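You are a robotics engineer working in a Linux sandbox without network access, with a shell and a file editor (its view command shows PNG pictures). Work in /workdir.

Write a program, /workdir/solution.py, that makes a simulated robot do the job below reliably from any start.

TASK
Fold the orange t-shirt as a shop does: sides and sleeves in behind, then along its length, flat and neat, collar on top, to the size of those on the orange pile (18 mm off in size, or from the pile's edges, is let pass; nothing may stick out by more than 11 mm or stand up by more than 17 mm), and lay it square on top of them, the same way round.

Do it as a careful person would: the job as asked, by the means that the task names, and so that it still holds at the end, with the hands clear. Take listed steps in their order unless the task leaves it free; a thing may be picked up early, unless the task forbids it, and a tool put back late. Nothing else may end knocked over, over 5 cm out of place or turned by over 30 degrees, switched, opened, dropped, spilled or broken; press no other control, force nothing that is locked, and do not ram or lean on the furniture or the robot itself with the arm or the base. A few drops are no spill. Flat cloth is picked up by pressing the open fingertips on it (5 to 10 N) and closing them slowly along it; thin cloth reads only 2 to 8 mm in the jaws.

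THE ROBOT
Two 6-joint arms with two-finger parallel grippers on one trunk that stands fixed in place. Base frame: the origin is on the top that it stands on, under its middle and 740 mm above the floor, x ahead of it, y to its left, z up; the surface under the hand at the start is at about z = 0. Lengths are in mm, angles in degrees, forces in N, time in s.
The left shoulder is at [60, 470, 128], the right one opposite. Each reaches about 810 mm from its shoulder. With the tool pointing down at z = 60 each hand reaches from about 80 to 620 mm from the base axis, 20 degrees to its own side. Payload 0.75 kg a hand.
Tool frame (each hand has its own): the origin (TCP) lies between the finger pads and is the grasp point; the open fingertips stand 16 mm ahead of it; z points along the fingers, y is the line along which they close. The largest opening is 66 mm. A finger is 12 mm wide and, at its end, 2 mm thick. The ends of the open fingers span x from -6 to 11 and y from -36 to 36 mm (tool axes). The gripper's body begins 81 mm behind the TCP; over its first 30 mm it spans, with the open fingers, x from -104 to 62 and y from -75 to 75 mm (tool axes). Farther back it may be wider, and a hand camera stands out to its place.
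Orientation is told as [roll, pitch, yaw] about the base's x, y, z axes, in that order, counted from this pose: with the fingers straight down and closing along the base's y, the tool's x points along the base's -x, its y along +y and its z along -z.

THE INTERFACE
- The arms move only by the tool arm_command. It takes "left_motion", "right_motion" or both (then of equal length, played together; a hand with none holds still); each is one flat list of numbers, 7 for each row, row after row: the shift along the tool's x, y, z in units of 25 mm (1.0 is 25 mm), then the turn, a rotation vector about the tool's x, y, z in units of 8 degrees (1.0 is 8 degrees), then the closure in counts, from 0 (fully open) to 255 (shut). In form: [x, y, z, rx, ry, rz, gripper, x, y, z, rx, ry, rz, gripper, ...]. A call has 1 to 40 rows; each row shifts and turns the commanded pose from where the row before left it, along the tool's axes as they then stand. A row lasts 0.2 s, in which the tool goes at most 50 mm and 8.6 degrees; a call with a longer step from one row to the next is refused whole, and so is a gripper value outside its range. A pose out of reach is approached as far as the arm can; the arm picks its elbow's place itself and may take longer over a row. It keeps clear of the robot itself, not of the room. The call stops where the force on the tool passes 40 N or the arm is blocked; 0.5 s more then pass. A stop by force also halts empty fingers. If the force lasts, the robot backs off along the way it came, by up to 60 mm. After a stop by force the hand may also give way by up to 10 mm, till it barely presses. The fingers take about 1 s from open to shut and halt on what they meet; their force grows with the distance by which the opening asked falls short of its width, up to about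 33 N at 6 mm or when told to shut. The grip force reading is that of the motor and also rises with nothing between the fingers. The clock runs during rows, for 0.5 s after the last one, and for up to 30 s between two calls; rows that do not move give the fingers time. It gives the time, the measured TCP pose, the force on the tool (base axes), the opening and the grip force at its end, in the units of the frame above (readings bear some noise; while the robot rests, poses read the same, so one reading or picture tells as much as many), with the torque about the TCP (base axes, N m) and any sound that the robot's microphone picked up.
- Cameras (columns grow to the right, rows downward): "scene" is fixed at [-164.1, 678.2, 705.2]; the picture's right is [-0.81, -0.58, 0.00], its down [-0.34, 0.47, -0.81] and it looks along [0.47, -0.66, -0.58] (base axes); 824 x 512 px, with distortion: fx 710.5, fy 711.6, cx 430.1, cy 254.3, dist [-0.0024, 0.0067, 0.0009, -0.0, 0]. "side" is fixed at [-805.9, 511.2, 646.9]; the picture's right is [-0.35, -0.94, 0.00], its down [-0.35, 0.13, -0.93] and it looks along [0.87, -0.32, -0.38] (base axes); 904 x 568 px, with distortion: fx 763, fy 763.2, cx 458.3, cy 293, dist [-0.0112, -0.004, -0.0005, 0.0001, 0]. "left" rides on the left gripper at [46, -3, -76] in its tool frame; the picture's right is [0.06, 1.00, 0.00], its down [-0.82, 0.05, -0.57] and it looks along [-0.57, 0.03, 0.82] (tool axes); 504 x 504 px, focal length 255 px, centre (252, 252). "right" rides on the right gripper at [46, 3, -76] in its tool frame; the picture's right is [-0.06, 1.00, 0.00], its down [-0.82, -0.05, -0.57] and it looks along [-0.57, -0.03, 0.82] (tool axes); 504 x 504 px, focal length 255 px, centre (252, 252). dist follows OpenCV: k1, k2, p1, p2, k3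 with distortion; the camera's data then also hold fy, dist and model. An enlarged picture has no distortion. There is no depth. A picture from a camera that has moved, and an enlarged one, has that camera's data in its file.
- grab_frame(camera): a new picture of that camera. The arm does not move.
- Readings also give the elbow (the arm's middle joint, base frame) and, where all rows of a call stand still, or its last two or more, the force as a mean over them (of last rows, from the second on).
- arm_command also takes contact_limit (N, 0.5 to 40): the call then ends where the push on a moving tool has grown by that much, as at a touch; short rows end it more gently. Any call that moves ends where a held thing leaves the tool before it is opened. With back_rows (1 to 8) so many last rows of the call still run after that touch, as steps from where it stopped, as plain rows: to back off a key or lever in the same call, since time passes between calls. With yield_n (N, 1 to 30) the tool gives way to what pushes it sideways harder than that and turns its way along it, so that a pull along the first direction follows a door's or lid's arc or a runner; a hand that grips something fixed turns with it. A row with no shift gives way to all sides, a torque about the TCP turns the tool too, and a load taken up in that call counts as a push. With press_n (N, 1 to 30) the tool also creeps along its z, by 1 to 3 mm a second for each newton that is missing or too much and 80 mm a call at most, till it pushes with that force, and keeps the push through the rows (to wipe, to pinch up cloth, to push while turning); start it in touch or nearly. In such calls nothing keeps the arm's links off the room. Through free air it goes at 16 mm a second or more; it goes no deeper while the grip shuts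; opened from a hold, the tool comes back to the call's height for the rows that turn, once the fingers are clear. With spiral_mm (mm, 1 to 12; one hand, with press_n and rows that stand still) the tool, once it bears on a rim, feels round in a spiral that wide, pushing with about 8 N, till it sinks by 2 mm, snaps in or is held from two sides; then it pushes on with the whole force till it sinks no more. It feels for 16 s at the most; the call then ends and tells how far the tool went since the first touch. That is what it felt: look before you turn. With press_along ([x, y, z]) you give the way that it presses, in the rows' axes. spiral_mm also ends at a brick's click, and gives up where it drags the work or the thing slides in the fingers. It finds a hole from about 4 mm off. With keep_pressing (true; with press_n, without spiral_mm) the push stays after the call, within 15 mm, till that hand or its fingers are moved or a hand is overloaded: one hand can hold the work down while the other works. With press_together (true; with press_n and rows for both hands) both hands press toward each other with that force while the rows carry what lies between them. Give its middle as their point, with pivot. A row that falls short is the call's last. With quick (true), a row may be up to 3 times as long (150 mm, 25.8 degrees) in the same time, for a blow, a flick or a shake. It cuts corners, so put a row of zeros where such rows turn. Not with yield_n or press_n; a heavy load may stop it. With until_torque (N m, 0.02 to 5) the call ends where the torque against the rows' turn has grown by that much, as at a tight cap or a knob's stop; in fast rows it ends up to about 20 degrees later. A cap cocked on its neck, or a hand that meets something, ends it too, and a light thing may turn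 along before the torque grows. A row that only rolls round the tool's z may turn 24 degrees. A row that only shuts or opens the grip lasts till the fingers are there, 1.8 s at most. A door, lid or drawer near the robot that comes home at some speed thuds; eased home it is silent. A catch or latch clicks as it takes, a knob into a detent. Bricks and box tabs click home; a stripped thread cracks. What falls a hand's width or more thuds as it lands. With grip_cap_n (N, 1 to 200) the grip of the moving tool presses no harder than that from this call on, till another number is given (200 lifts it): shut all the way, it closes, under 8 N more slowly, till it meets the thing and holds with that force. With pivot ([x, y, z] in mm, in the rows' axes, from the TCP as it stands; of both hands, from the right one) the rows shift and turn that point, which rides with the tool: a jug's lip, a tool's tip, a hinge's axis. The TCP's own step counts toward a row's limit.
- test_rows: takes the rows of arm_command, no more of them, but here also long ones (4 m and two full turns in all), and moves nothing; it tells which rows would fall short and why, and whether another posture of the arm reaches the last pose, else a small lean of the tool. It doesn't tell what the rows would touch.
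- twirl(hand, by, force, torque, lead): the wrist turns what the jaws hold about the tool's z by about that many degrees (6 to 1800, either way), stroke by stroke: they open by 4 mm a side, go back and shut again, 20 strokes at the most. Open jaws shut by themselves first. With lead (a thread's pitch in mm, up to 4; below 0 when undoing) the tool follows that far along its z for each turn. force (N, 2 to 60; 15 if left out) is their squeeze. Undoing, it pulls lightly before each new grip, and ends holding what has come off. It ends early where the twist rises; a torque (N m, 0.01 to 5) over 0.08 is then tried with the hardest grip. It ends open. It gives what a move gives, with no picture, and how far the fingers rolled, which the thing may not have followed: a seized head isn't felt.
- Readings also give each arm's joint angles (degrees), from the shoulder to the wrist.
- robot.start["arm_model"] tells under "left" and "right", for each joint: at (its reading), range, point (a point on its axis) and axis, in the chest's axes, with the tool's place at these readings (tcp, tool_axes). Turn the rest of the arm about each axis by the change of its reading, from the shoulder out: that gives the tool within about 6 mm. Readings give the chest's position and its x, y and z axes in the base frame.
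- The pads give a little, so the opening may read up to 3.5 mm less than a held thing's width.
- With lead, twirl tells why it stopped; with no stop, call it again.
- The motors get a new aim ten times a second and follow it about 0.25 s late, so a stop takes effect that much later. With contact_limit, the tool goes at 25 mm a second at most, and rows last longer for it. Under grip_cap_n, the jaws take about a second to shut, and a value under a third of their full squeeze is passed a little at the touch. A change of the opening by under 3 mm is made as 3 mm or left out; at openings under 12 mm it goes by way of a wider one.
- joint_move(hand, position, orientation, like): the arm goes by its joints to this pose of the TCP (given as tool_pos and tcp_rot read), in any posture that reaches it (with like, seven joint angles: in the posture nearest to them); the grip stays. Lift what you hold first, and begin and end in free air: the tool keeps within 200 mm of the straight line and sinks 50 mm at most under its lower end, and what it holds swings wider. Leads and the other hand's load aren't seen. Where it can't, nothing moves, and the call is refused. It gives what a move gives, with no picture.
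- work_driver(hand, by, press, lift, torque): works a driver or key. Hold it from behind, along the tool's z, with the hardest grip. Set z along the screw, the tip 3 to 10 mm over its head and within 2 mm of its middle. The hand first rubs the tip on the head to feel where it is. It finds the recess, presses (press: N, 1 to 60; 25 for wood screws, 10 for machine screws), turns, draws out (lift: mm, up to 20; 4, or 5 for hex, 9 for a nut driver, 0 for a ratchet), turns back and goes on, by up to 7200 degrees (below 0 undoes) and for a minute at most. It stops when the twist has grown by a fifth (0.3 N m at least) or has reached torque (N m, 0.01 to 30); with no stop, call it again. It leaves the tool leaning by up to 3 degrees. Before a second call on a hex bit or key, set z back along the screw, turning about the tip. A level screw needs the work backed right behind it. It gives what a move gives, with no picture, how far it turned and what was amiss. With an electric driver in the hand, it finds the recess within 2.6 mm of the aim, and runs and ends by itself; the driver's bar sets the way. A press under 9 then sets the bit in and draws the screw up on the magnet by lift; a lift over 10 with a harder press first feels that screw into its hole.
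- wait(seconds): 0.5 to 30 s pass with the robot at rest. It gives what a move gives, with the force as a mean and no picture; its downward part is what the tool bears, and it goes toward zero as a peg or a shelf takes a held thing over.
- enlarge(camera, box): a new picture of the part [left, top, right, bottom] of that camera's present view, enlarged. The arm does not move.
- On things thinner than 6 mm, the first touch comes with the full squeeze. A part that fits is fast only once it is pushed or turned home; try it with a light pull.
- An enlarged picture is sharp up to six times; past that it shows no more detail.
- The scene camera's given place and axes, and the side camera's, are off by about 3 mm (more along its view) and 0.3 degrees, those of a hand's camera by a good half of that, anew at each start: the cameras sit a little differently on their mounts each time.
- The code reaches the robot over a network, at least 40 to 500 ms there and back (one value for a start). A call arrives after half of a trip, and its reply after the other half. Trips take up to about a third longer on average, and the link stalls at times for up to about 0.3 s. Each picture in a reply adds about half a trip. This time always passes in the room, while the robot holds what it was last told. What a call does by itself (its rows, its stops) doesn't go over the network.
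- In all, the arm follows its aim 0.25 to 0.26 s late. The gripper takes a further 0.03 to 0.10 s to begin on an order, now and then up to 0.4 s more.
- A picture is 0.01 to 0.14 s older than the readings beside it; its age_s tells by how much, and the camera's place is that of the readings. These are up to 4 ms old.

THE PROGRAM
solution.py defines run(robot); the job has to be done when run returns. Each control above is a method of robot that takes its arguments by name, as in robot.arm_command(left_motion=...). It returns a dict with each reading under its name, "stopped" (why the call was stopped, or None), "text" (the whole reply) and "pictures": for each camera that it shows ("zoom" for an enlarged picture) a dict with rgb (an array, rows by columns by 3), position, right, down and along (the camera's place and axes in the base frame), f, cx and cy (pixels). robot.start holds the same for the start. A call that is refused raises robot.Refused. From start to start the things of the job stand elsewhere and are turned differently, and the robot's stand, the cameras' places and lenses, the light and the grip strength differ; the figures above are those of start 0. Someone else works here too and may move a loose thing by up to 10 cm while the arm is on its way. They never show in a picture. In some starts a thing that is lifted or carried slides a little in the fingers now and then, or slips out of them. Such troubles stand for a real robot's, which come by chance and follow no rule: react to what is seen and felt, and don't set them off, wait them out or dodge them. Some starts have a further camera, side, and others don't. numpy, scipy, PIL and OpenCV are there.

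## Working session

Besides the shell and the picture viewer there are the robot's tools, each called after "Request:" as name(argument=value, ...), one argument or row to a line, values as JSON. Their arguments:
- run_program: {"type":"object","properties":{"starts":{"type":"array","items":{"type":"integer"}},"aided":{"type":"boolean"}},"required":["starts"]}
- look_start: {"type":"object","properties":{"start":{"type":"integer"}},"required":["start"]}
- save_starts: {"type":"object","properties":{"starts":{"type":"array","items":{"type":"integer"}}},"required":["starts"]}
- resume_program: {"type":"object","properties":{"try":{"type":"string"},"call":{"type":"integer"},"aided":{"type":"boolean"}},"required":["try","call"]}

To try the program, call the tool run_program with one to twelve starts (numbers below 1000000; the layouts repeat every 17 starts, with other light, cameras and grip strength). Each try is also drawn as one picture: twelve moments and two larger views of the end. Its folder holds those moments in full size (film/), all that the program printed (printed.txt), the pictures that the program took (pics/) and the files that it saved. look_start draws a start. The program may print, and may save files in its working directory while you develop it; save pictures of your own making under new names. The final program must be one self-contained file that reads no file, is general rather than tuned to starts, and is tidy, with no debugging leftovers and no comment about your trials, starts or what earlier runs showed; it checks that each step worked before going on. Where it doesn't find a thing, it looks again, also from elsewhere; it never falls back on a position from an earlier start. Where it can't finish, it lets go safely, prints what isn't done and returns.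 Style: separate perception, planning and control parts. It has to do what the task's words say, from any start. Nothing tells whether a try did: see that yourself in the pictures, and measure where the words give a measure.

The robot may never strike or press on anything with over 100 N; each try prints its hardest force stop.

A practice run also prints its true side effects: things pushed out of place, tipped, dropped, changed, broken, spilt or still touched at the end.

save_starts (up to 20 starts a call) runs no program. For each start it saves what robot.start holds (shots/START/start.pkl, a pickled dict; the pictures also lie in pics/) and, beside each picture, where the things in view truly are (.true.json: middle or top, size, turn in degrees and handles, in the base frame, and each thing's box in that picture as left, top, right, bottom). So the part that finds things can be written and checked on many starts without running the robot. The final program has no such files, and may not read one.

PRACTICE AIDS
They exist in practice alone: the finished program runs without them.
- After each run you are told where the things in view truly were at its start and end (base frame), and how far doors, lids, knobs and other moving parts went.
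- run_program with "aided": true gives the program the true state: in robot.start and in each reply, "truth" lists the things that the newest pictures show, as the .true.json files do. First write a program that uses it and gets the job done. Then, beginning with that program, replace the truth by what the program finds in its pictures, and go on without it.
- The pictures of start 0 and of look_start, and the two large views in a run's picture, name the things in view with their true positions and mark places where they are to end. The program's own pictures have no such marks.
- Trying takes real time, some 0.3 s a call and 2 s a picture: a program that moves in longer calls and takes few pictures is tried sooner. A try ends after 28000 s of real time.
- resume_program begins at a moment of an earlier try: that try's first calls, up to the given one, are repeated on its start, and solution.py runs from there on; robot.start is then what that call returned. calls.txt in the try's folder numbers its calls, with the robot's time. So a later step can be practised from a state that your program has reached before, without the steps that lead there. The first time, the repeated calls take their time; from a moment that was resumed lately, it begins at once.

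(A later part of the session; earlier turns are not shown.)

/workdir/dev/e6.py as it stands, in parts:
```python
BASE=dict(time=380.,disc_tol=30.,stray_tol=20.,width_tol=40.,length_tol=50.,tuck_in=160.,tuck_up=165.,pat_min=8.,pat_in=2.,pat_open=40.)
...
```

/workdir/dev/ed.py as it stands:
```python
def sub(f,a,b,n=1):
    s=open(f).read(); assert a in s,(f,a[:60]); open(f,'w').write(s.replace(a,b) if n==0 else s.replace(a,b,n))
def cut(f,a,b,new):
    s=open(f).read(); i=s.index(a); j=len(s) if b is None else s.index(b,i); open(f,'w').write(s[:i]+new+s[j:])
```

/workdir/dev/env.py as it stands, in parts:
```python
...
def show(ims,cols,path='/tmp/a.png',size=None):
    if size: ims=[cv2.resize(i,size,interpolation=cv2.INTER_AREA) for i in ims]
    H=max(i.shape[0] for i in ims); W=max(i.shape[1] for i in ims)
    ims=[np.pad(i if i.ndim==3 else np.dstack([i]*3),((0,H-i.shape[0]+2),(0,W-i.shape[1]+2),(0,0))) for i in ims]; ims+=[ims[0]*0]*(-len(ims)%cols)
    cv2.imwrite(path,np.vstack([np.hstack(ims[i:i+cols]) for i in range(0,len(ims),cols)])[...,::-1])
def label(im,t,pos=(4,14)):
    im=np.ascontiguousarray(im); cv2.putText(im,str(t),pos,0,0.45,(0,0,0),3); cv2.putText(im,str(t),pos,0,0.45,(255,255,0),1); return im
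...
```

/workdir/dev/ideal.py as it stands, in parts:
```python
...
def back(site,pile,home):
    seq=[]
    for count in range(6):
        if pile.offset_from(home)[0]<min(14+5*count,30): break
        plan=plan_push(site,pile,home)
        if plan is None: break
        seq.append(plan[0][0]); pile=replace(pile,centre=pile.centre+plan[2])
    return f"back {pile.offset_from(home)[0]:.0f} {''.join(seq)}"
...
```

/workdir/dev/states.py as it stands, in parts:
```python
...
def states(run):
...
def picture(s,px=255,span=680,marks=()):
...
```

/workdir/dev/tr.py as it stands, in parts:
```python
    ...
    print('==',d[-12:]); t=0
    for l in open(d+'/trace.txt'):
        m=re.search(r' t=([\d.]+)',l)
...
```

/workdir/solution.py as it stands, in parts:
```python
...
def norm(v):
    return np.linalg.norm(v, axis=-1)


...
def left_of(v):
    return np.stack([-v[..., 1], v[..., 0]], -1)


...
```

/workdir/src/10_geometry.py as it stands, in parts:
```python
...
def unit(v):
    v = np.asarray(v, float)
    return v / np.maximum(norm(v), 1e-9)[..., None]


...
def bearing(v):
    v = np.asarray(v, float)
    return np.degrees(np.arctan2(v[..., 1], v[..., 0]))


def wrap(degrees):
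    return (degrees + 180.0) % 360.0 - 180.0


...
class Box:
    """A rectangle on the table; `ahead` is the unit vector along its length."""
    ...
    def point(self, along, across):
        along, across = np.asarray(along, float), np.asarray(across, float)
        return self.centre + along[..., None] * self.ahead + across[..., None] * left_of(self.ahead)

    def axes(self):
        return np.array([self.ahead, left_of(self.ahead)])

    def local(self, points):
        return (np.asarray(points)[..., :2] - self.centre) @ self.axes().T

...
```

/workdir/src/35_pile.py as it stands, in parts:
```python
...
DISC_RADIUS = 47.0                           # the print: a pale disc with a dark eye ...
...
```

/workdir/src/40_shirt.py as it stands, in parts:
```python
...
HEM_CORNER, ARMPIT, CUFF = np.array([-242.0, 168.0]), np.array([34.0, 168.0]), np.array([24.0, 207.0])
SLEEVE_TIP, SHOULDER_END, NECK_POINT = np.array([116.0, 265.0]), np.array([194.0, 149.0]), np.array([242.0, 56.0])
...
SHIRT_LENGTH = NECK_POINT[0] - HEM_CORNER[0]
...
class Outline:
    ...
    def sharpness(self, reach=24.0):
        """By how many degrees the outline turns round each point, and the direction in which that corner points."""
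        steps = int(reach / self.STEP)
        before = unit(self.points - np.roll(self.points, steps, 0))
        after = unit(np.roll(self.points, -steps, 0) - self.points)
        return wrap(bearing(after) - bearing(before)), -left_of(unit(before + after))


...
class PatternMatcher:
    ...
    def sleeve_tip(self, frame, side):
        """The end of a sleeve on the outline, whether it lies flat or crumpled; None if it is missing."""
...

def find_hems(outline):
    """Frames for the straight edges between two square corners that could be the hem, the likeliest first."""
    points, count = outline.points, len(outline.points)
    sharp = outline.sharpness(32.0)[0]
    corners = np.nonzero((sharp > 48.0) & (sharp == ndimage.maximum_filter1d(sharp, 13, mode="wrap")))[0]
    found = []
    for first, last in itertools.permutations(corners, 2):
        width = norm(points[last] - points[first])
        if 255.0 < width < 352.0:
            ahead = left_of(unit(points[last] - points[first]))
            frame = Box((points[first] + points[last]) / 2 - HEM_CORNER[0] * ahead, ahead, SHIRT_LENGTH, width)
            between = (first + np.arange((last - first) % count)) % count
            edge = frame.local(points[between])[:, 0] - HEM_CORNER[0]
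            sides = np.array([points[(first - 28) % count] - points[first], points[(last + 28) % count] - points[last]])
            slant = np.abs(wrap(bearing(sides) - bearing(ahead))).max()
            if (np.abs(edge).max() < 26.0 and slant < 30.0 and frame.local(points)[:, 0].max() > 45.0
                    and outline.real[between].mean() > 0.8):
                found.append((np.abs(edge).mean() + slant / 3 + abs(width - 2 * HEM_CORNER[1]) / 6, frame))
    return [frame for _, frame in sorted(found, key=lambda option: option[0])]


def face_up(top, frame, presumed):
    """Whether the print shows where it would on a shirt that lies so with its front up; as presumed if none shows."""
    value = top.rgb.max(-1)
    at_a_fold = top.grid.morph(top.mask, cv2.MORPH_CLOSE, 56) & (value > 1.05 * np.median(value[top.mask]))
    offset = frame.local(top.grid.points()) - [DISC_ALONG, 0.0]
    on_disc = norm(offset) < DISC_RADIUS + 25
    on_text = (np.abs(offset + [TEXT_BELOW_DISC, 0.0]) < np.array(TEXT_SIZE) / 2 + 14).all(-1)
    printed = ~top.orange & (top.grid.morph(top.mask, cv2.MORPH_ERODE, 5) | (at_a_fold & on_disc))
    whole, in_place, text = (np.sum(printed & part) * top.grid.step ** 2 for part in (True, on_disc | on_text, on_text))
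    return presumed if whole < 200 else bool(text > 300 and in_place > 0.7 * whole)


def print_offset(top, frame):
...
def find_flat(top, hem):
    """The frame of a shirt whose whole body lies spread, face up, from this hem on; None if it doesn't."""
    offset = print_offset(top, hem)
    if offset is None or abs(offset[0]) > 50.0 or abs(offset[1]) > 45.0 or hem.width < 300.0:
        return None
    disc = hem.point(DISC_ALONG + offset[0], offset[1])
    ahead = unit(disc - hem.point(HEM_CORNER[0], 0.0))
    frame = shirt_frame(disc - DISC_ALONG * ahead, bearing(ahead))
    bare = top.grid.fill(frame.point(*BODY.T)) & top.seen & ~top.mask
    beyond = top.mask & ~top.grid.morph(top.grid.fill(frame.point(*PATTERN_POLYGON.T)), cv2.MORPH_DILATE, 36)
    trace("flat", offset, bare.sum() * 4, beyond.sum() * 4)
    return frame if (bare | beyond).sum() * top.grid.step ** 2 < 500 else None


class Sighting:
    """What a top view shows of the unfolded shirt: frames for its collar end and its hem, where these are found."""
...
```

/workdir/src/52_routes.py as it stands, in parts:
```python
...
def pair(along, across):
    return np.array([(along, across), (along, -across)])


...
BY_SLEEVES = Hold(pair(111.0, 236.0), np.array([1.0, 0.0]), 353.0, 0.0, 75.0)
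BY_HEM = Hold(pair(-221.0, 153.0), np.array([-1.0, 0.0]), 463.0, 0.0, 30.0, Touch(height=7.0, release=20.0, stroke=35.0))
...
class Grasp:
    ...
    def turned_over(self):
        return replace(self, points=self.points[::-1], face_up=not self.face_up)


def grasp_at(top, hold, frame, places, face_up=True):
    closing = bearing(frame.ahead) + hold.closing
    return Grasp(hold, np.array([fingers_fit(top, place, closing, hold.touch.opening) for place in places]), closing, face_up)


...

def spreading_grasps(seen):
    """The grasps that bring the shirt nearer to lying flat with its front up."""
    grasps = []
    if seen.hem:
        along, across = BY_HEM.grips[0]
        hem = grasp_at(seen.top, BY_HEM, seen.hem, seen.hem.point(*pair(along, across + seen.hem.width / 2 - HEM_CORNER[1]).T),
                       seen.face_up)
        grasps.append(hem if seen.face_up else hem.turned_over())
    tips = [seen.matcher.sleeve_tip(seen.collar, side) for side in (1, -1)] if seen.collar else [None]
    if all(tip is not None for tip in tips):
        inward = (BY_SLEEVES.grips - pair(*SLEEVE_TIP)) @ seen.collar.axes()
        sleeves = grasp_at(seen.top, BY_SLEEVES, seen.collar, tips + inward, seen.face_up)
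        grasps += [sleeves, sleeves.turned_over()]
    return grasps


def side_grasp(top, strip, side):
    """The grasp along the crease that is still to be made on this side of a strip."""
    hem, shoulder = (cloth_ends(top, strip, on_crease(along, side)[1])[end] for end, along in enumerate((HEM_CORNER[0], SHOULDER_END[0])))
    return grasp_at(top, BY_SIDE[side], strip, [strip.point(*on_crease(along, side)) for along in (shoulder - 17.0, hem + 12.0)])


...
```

View /tmp/a.png

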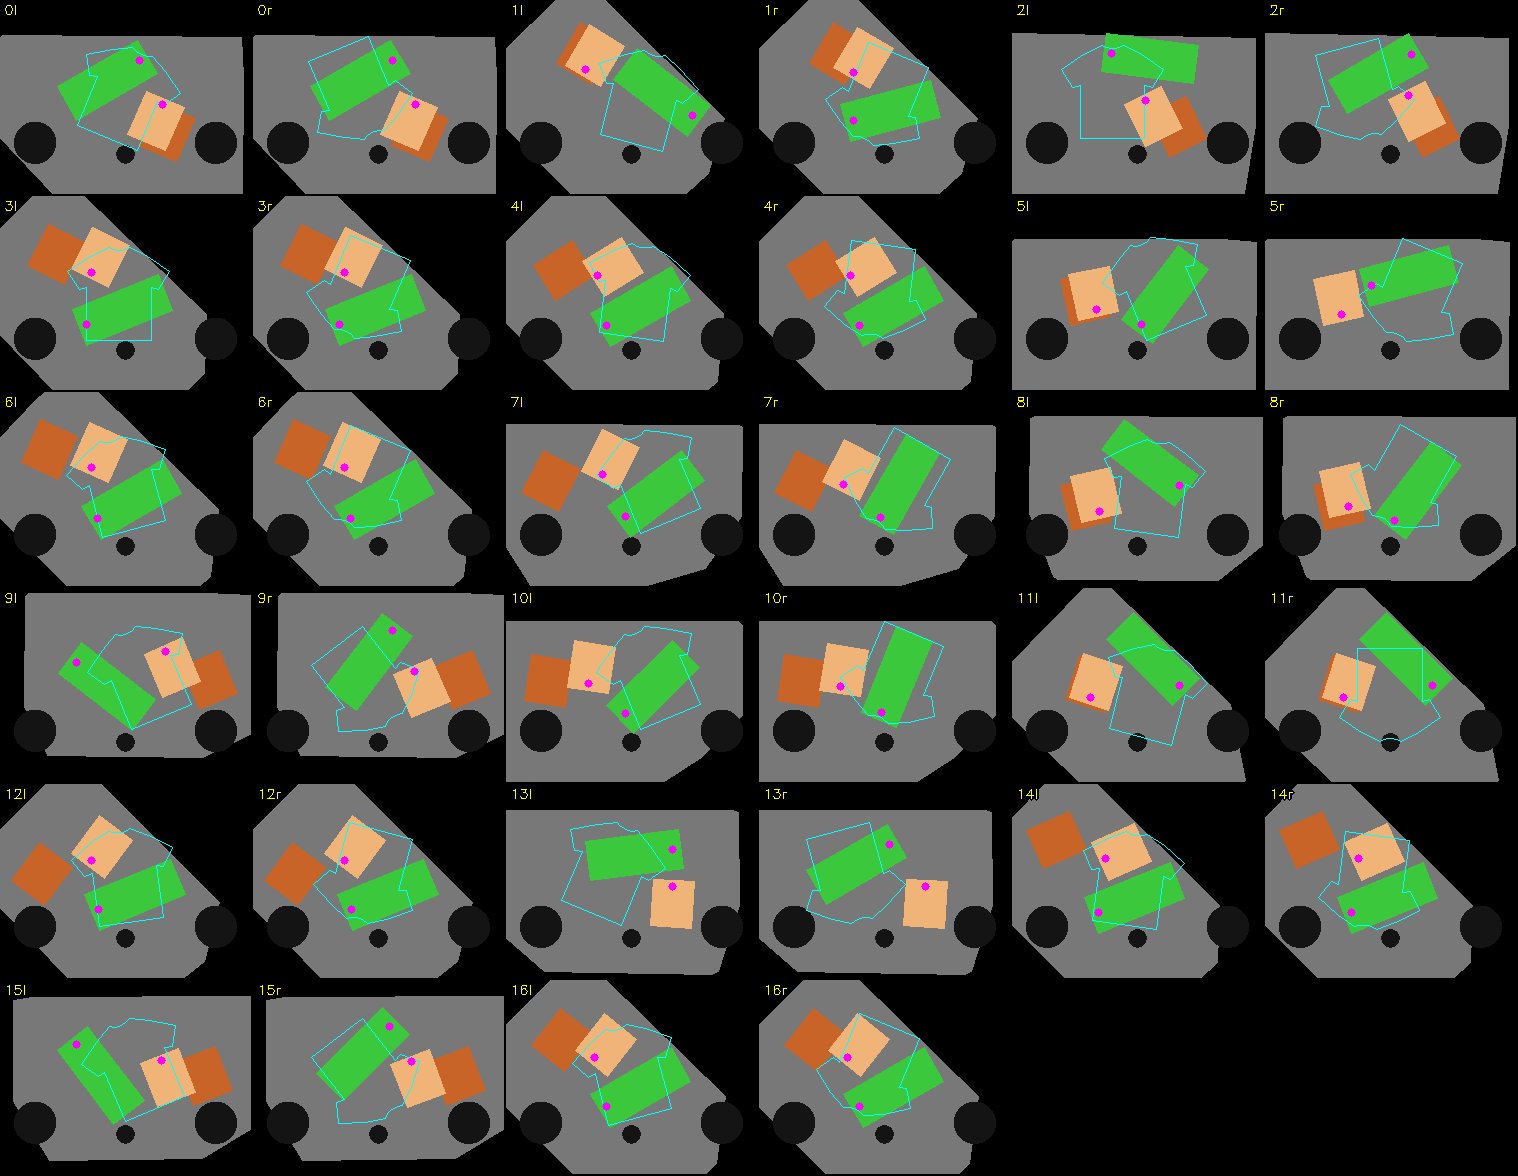

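```bash
cd /workdir; grep -E '^# flat' runs/019*/trace.txt | sed 's/runs.//; s/trace.txt//' | tr '\n' ';'; echo; for s in 3 4 9 15 2; do grep -A22 -E '^# lay hem' runs/019_start$s/trace.txt | grep -E '^# (lay hem|pinched|placed)' | cut -c1-220; done; cat > /tmp/v.py <<'E'
exec(open('/workdir/dev/states.py').read())
S=[s for r,c in eval(sys.argv[2]) for s in states(r) if s['call']==c]
px=int(sys.argv[1]); show([picture(s,px,620) for s in S],1560//(px+2))
E
python3 /tmp/v.py 385 "[('019_start3',122),('019_start4',77),('019_start4',92),('019_start4',109),('019_start9',95),('019_start15',95),('019_start11',119),('019_start11',62)]"
```

```text
019_start11/:# flat [-23.2, -25.0] 428 0;019_start15/:# flat [-5.9, -13.0] 0 0;019_start2/:# flat [-5.6, 4.6] 0 0;019_start3/:# flat [-38.5, 6.0] 0 0;019_start4/:# flat [-26.2, 0.1] 204 0;019_start9/:# flat [-11.9, -17.2] 0 0;
# lay hem left [[422.8, 199.3, 0.0], [448.0, -99.2, 0.0]] [290.0, 32.0] 0.0
# pinched left [0.7, 3.1, -0.2] 8.1 [0.0, 0.0] 11.7 right [0.8, -1.5, -0.1] 4.1 [0.0, 0.0] 12.2
# placed left [79.8, 188.9, 12.2] [-4.8, 0.1, -5.2] [-19.8, -12.7] 1.6 right [81.5, -125.4, 7.4] [-6.5, 0.4, -0.4] [-27.3, 7.5] 0.7
# lay hem left [[448.1, 132.9, 0.0], [447.4, -156.1, 0.0]] [306.0, -32.0] -7.5
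# pinched left [-1.3, 0.6, 1.5] 2.9 [0.0, 0.0] 9.7 right [0.8, -2.2, -0.4] 2.3 [0.0, 0.0] 11.5
# placed left [117.4, 149.7, 10.5] [-4.1, 1.5, -3.5] [-12.3, -15.0] -0.8 right [77.1, -155.4, 12.9] [-4.7, -3.7, -5.9] [-27.3, 7.5] 0.2
# lay hem left [[229.8, 164.9, 0.0], [223.6, -140.2, 0.0]] [354.0, -96.0] 22.5
# pinched left [1.2, 2.3, -3.9] 3.2 [0.0, 0.0] 11.6 right [1.1, -1.4, -1.7] 7.3 [0.0, 0.0] 12.5
# placed left [97.5, -32.3, 10.2] [-2.2, -0.9, -3.2] [-27.3, -15.0] -0.4 right [219.2, -322.6, 9.1] [-3.8, -0.8, -2.1] [0.5, 2.3] -3.5
# lay hem left [[231.6, 114.5, 0.0], [271.2, -191.3, 0.0]] [354.0, -64.0] 22.5
# pinched left [0.9, 2.4, -1.2] 7.1 [0.0, 0.0] 12.5 right [2.2, -0.9, -0.1] 2.4 [0.0, 0.0] 12.7
# placed left [97.1, -1.5, 10.8] [-2.2, 1.4, -3.8] [-27.3, -15.0] -0.2 right [218.1, -289.4, 7.0] [-2.2, -3.1, 0.0] [7.5, 0.0] -3.9
# lay hem left [[251.2, 299.7, 0.0], [241.6, -4.3, 0.0]] [322.0, 112.0] 0.0
# pinched left [0.3, 0.1, -0.5] 2.2 [0.1, 3.7] 8.5 right [0.7, -2.3, -2.5] 6.5 [0.2, 7.5] 9.6
# placed left [112.3, 267.4, 8.7] [-5.3, 1.6, -1.7] [-12.3, 0.0] 0.4 right [109.3, -41.4, 13.2] [-2.3, -3.6, -6.2] [-19.8, 15.0] 0.1
```

View /tmp/a.png

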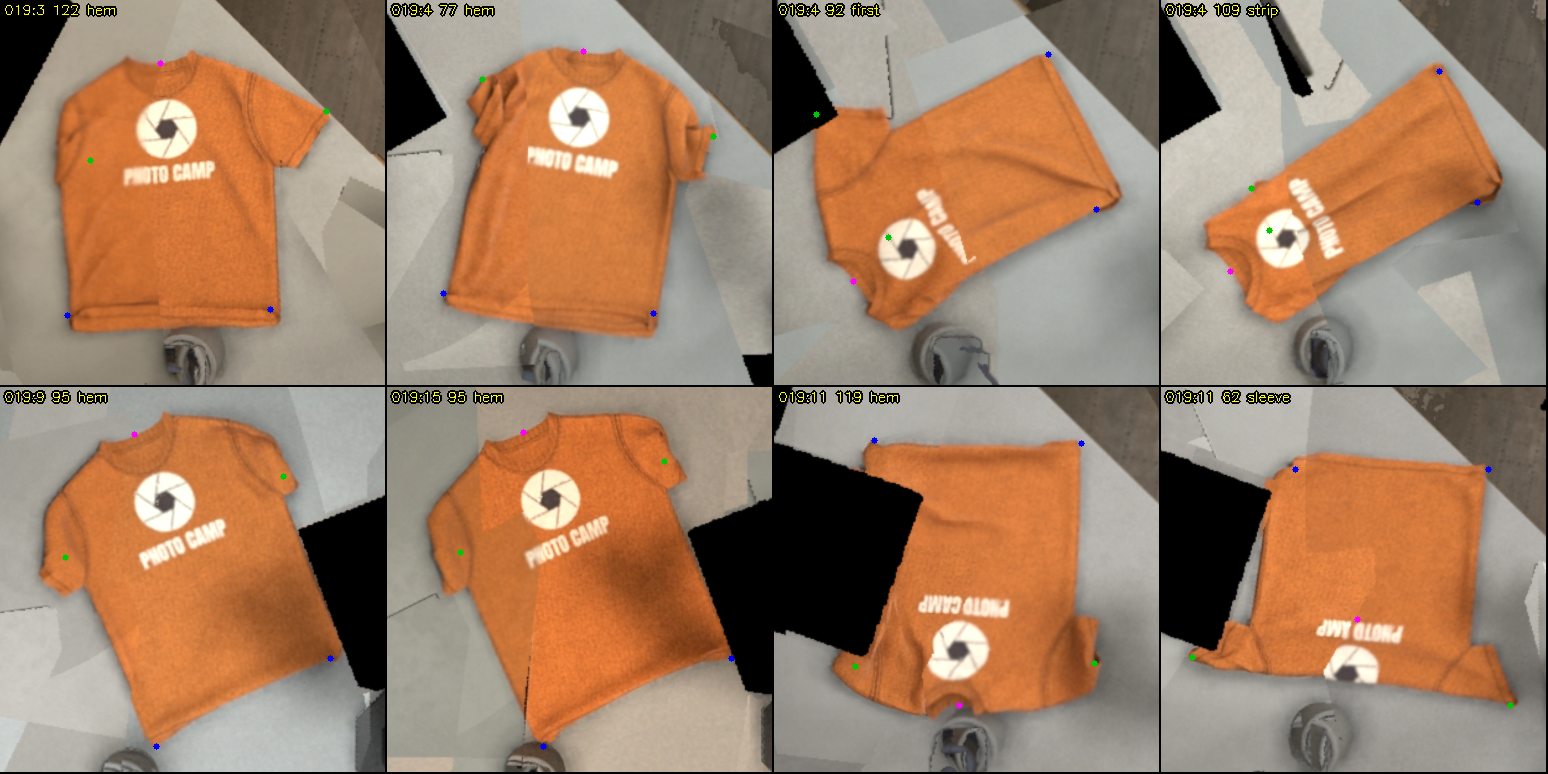

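```bash
cd /workdir; for b in 009 012 013 014; do d=$(ls -d runs/${b}_* | head -1); echo $d; grep -nE '^BY_HEM|^HEM_HOLD|hem.*closing' $d/solution.py | cut -c1-200| head -3; done; cat > /tmp/h.py <<'E'
exec(open('/workdir/dev/states.py').read())
ims=[]
for r in sorted(glob.glob('/workdir/runs/01[2349]*')):
    if not os.path.exists(r+'/log.pkl'): continue
    try: S=states(r.split('/')[-1])
    except Exception as e: print(r,e); continue
    for a,b in zip(S,S[1:]):
        if not(a['truth'] and b['truth']) or b['tag'] not in('hem','lay','spread'): continue
        def info(s):
            t=s['truth']; H=np.array(t['own_corners'])[:,:2]; N=np.array(t['neck'][:2]); m=H[:2].mean(0); return np.sign(left_of(H[0]-H[1])@(m-N)),norm(N-m),norm(H[0]-H[1]),t['lies_open']
        A,B=info(a),info(b)
        if B[1]>380: ims.append(label(picture(b,192,640),f"{'TURN' if A[0]!=B[0] else ''} {B[1]:.0f} {B[2]:.0f}",(4,185)))
print(len(ims)); show(ims[:56],8)
E
python3 /tmp/h.py
```

```text
runs/009_start41
runs/012_start0
runs/013_start0
runs/014_start0
1204:BY_HEM = Hold(pair(-221.0, 153.0), np.array([-1.0, 0.0]), 463.0, 0.0, 30.0)
42
```

View /tmp/a.png

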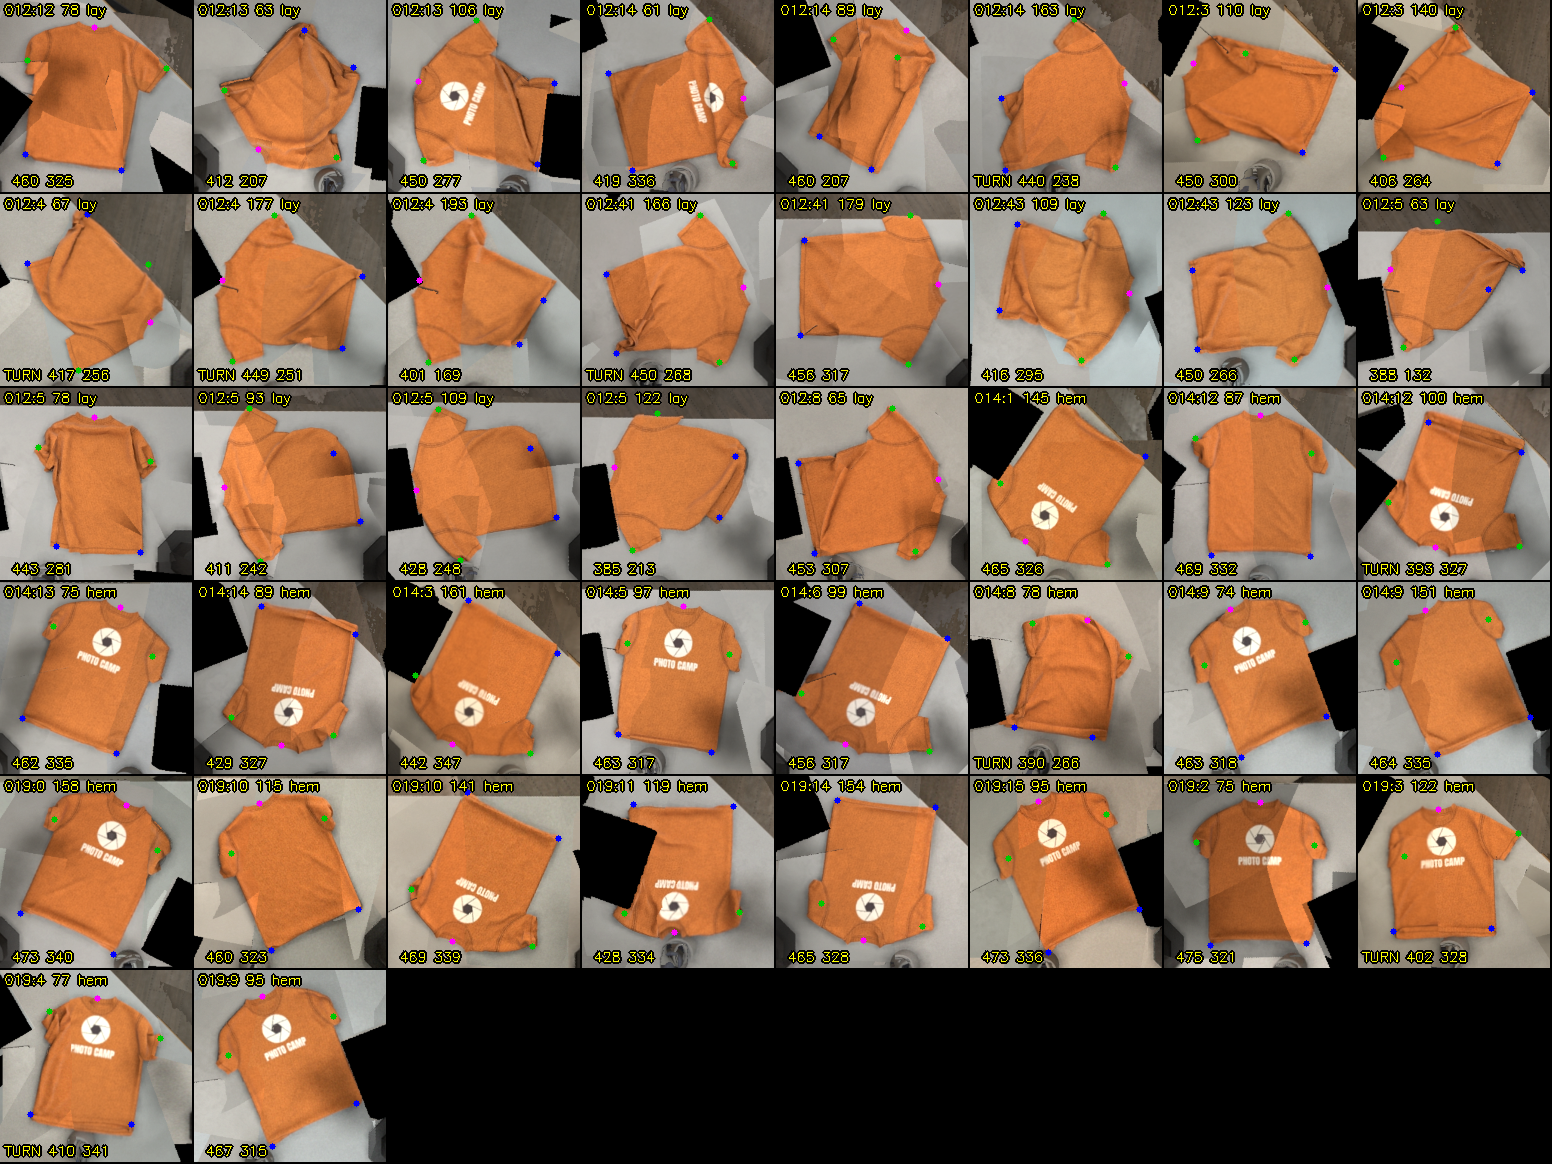

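```bash
cd /workdir; cp -r src /tmp/src_019; python3 - <<'E'
exec(open('dev/ed.py').read())
f='src/40_shirt.py'
cut(f,"def find_hems(outline):","def face_up(",'''def find_hems(outline):
    """Frames for the straight edges between two corners that could be the hem, the likeliest first."""
    points, count = outline.points, len(outline.points)
    sharp = outline.sharpness(32.0)[0]
    corners = np.nonzero((sharp > 42.0) & (sharp == ndimage.maximum_filter1d(sharp, 13, mode="wrap")))[0]
    found = []
    for first, last in itertools.permutations(corners, 2):
        width = norm(points[last] - points[first])
        if 190.0 < width < 356.0:
            ahead = left_of(unit(points[last] - points[first]))
            frame = Box((points[first] + points[last]) / 2 - HEM_CORNER[0] * ahead, ahead, SHIRT_LENGTH, width)
            between = (first + np.arange((last - first) % count)) % count
            edge = np.abs(frame.local(points[between])[:, 0] - HEM_CORNER[0])
            sides = np.array([points[(first - 28) % count] - points[first], points[(last + 28) % count] - points[last]])
            slant = np.abs(wrap(bearing(sides) - bearing(ahead))).max()
            misfit = edge.mean() + slant / 3 + abs(width - 2 * HEM_CORNER[1]) / 6
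            depth = frame.local(points)[:, 0].max() - HEM_CORNER[0]
            if edge.max() < 28.0 and misfit < 46.0 and depth > 270.0 + 2.0 * misfit and outline.real[between].mean() > 0.7:
                found.append((misfit, frame))
    return [frame for _, frame in sorted(found, key=lambda option: option[0])]


''')
sub(f,"""    whole, in_place, text = (np.sum(printed & part) * top.grid.step ** 2 for part in (True, on_disc | on_text, on_text))
    return presumed if whole < 200 else bool(text > 300 and in_place > 0.7 * whole)""",
"""    whole, in_place, text = (np.sum(printed & part) * top.grid.step ** 2 for part in (True, on_disc | on_text, on_text))
    if whole < 200:
        return presumed
    return bool(text > 300 and in_place > 0.7 * whole and np.ptp(offset[printed & on_text][:, 1]) > 2 * DISC_RADIUS + 14)""")
sub(f,"if offset is None or abs(offset[0]) > 50.0 or abs(offset[1]) > 45.0 or hem.width < 300.0:","if offset is None or abs(offset[0]) > 25.0 or abs(offset[1]) > 45.0 or hem.width < 300.0:")
f='src/52_routes.py'
cut(f,"def spreading_grasps(seen):","def side_grasp(",'''def spreading_grasps(seen):
    """The grasps that bring the shirt nearer to lying flat with its front up, each with a cost for the steps left after it.

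    The shirt is turned over by its sleeves where that can be, since turning it by the hem leaves the hem folded back.
    """
    grasps = []
    if seen.hem:
        along, across = BY_HEM.grips[0]
        places = seen.hem.point(*pair(along, across + seen.hem.width / 2 - HEM_CORNER[1]).T)
        hem = grasp_at(seen.top, BY_HEM, seen.hem, places, seen.face_up)
        grasps += [(0.0, hem)] if seen.face_up else [(60.0, hem), (85.0, hem.turned_over())]
    tips = [seen.matcher.sleeve_tip(seen.collar, side) for side in (1, -1)] if seen.collar else [None]
    if all(tip is not None for tip in tips):
        inward = (BY_SLEEVES.grips - pair(*SLEEVE_TIP)) @ seen.collar.axes()
        sleeves = grasp_at(seen.top, BY_SLEEVES, seen.collar, tips + inward, seen.face_up)
        grasps += [(35.0 if grasp.face_up else 80.0, grasp) for grasp in (sleeves, sleeves.turned_over())]
    return grasps


''')
E
cat > dev/recog.py <<'E'
exec(open('/workdir/dev/states.py').read()); exec(open('/workdir/dev/e6.py').read()); V=BASE
import multiprocessing as mp
tags=sys.argv[1].split(',')
S=[s for p in sys.argv[2:] for r in sorted(glob.glob('/workdir/runs/'+p)) if os.path.exists(r+'/log.pkl') for s in states(r.split('/')[-1]) if s['tag'] in tags]
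px=150 if len(S)>48 else 192
def go(k):
    s=S[k]; n=Sighting(s['top']); marks=[]
    for c,g in spreading_grasps(n):
        for p in g.points: marks.append((p[:2],(0,255,255) if g.hold is BY_HEM else (255,255,255)))
    return label(picture(s,px,720,marks),'c '*bool(n.collar)+(f'h{n.hem.width:.0f} ' if n.hem else '')+'UP '*n.face_up+'FLAT'*bool(n.flat),(4,px-5))
with mp.get_context('fork').Pool(2) as p: show(p.map(go,range(len(S))),1560//(px+2))
E
python3 dev/recog.py shake,trouble '019*' '014*'
```

```text
(no output)
```

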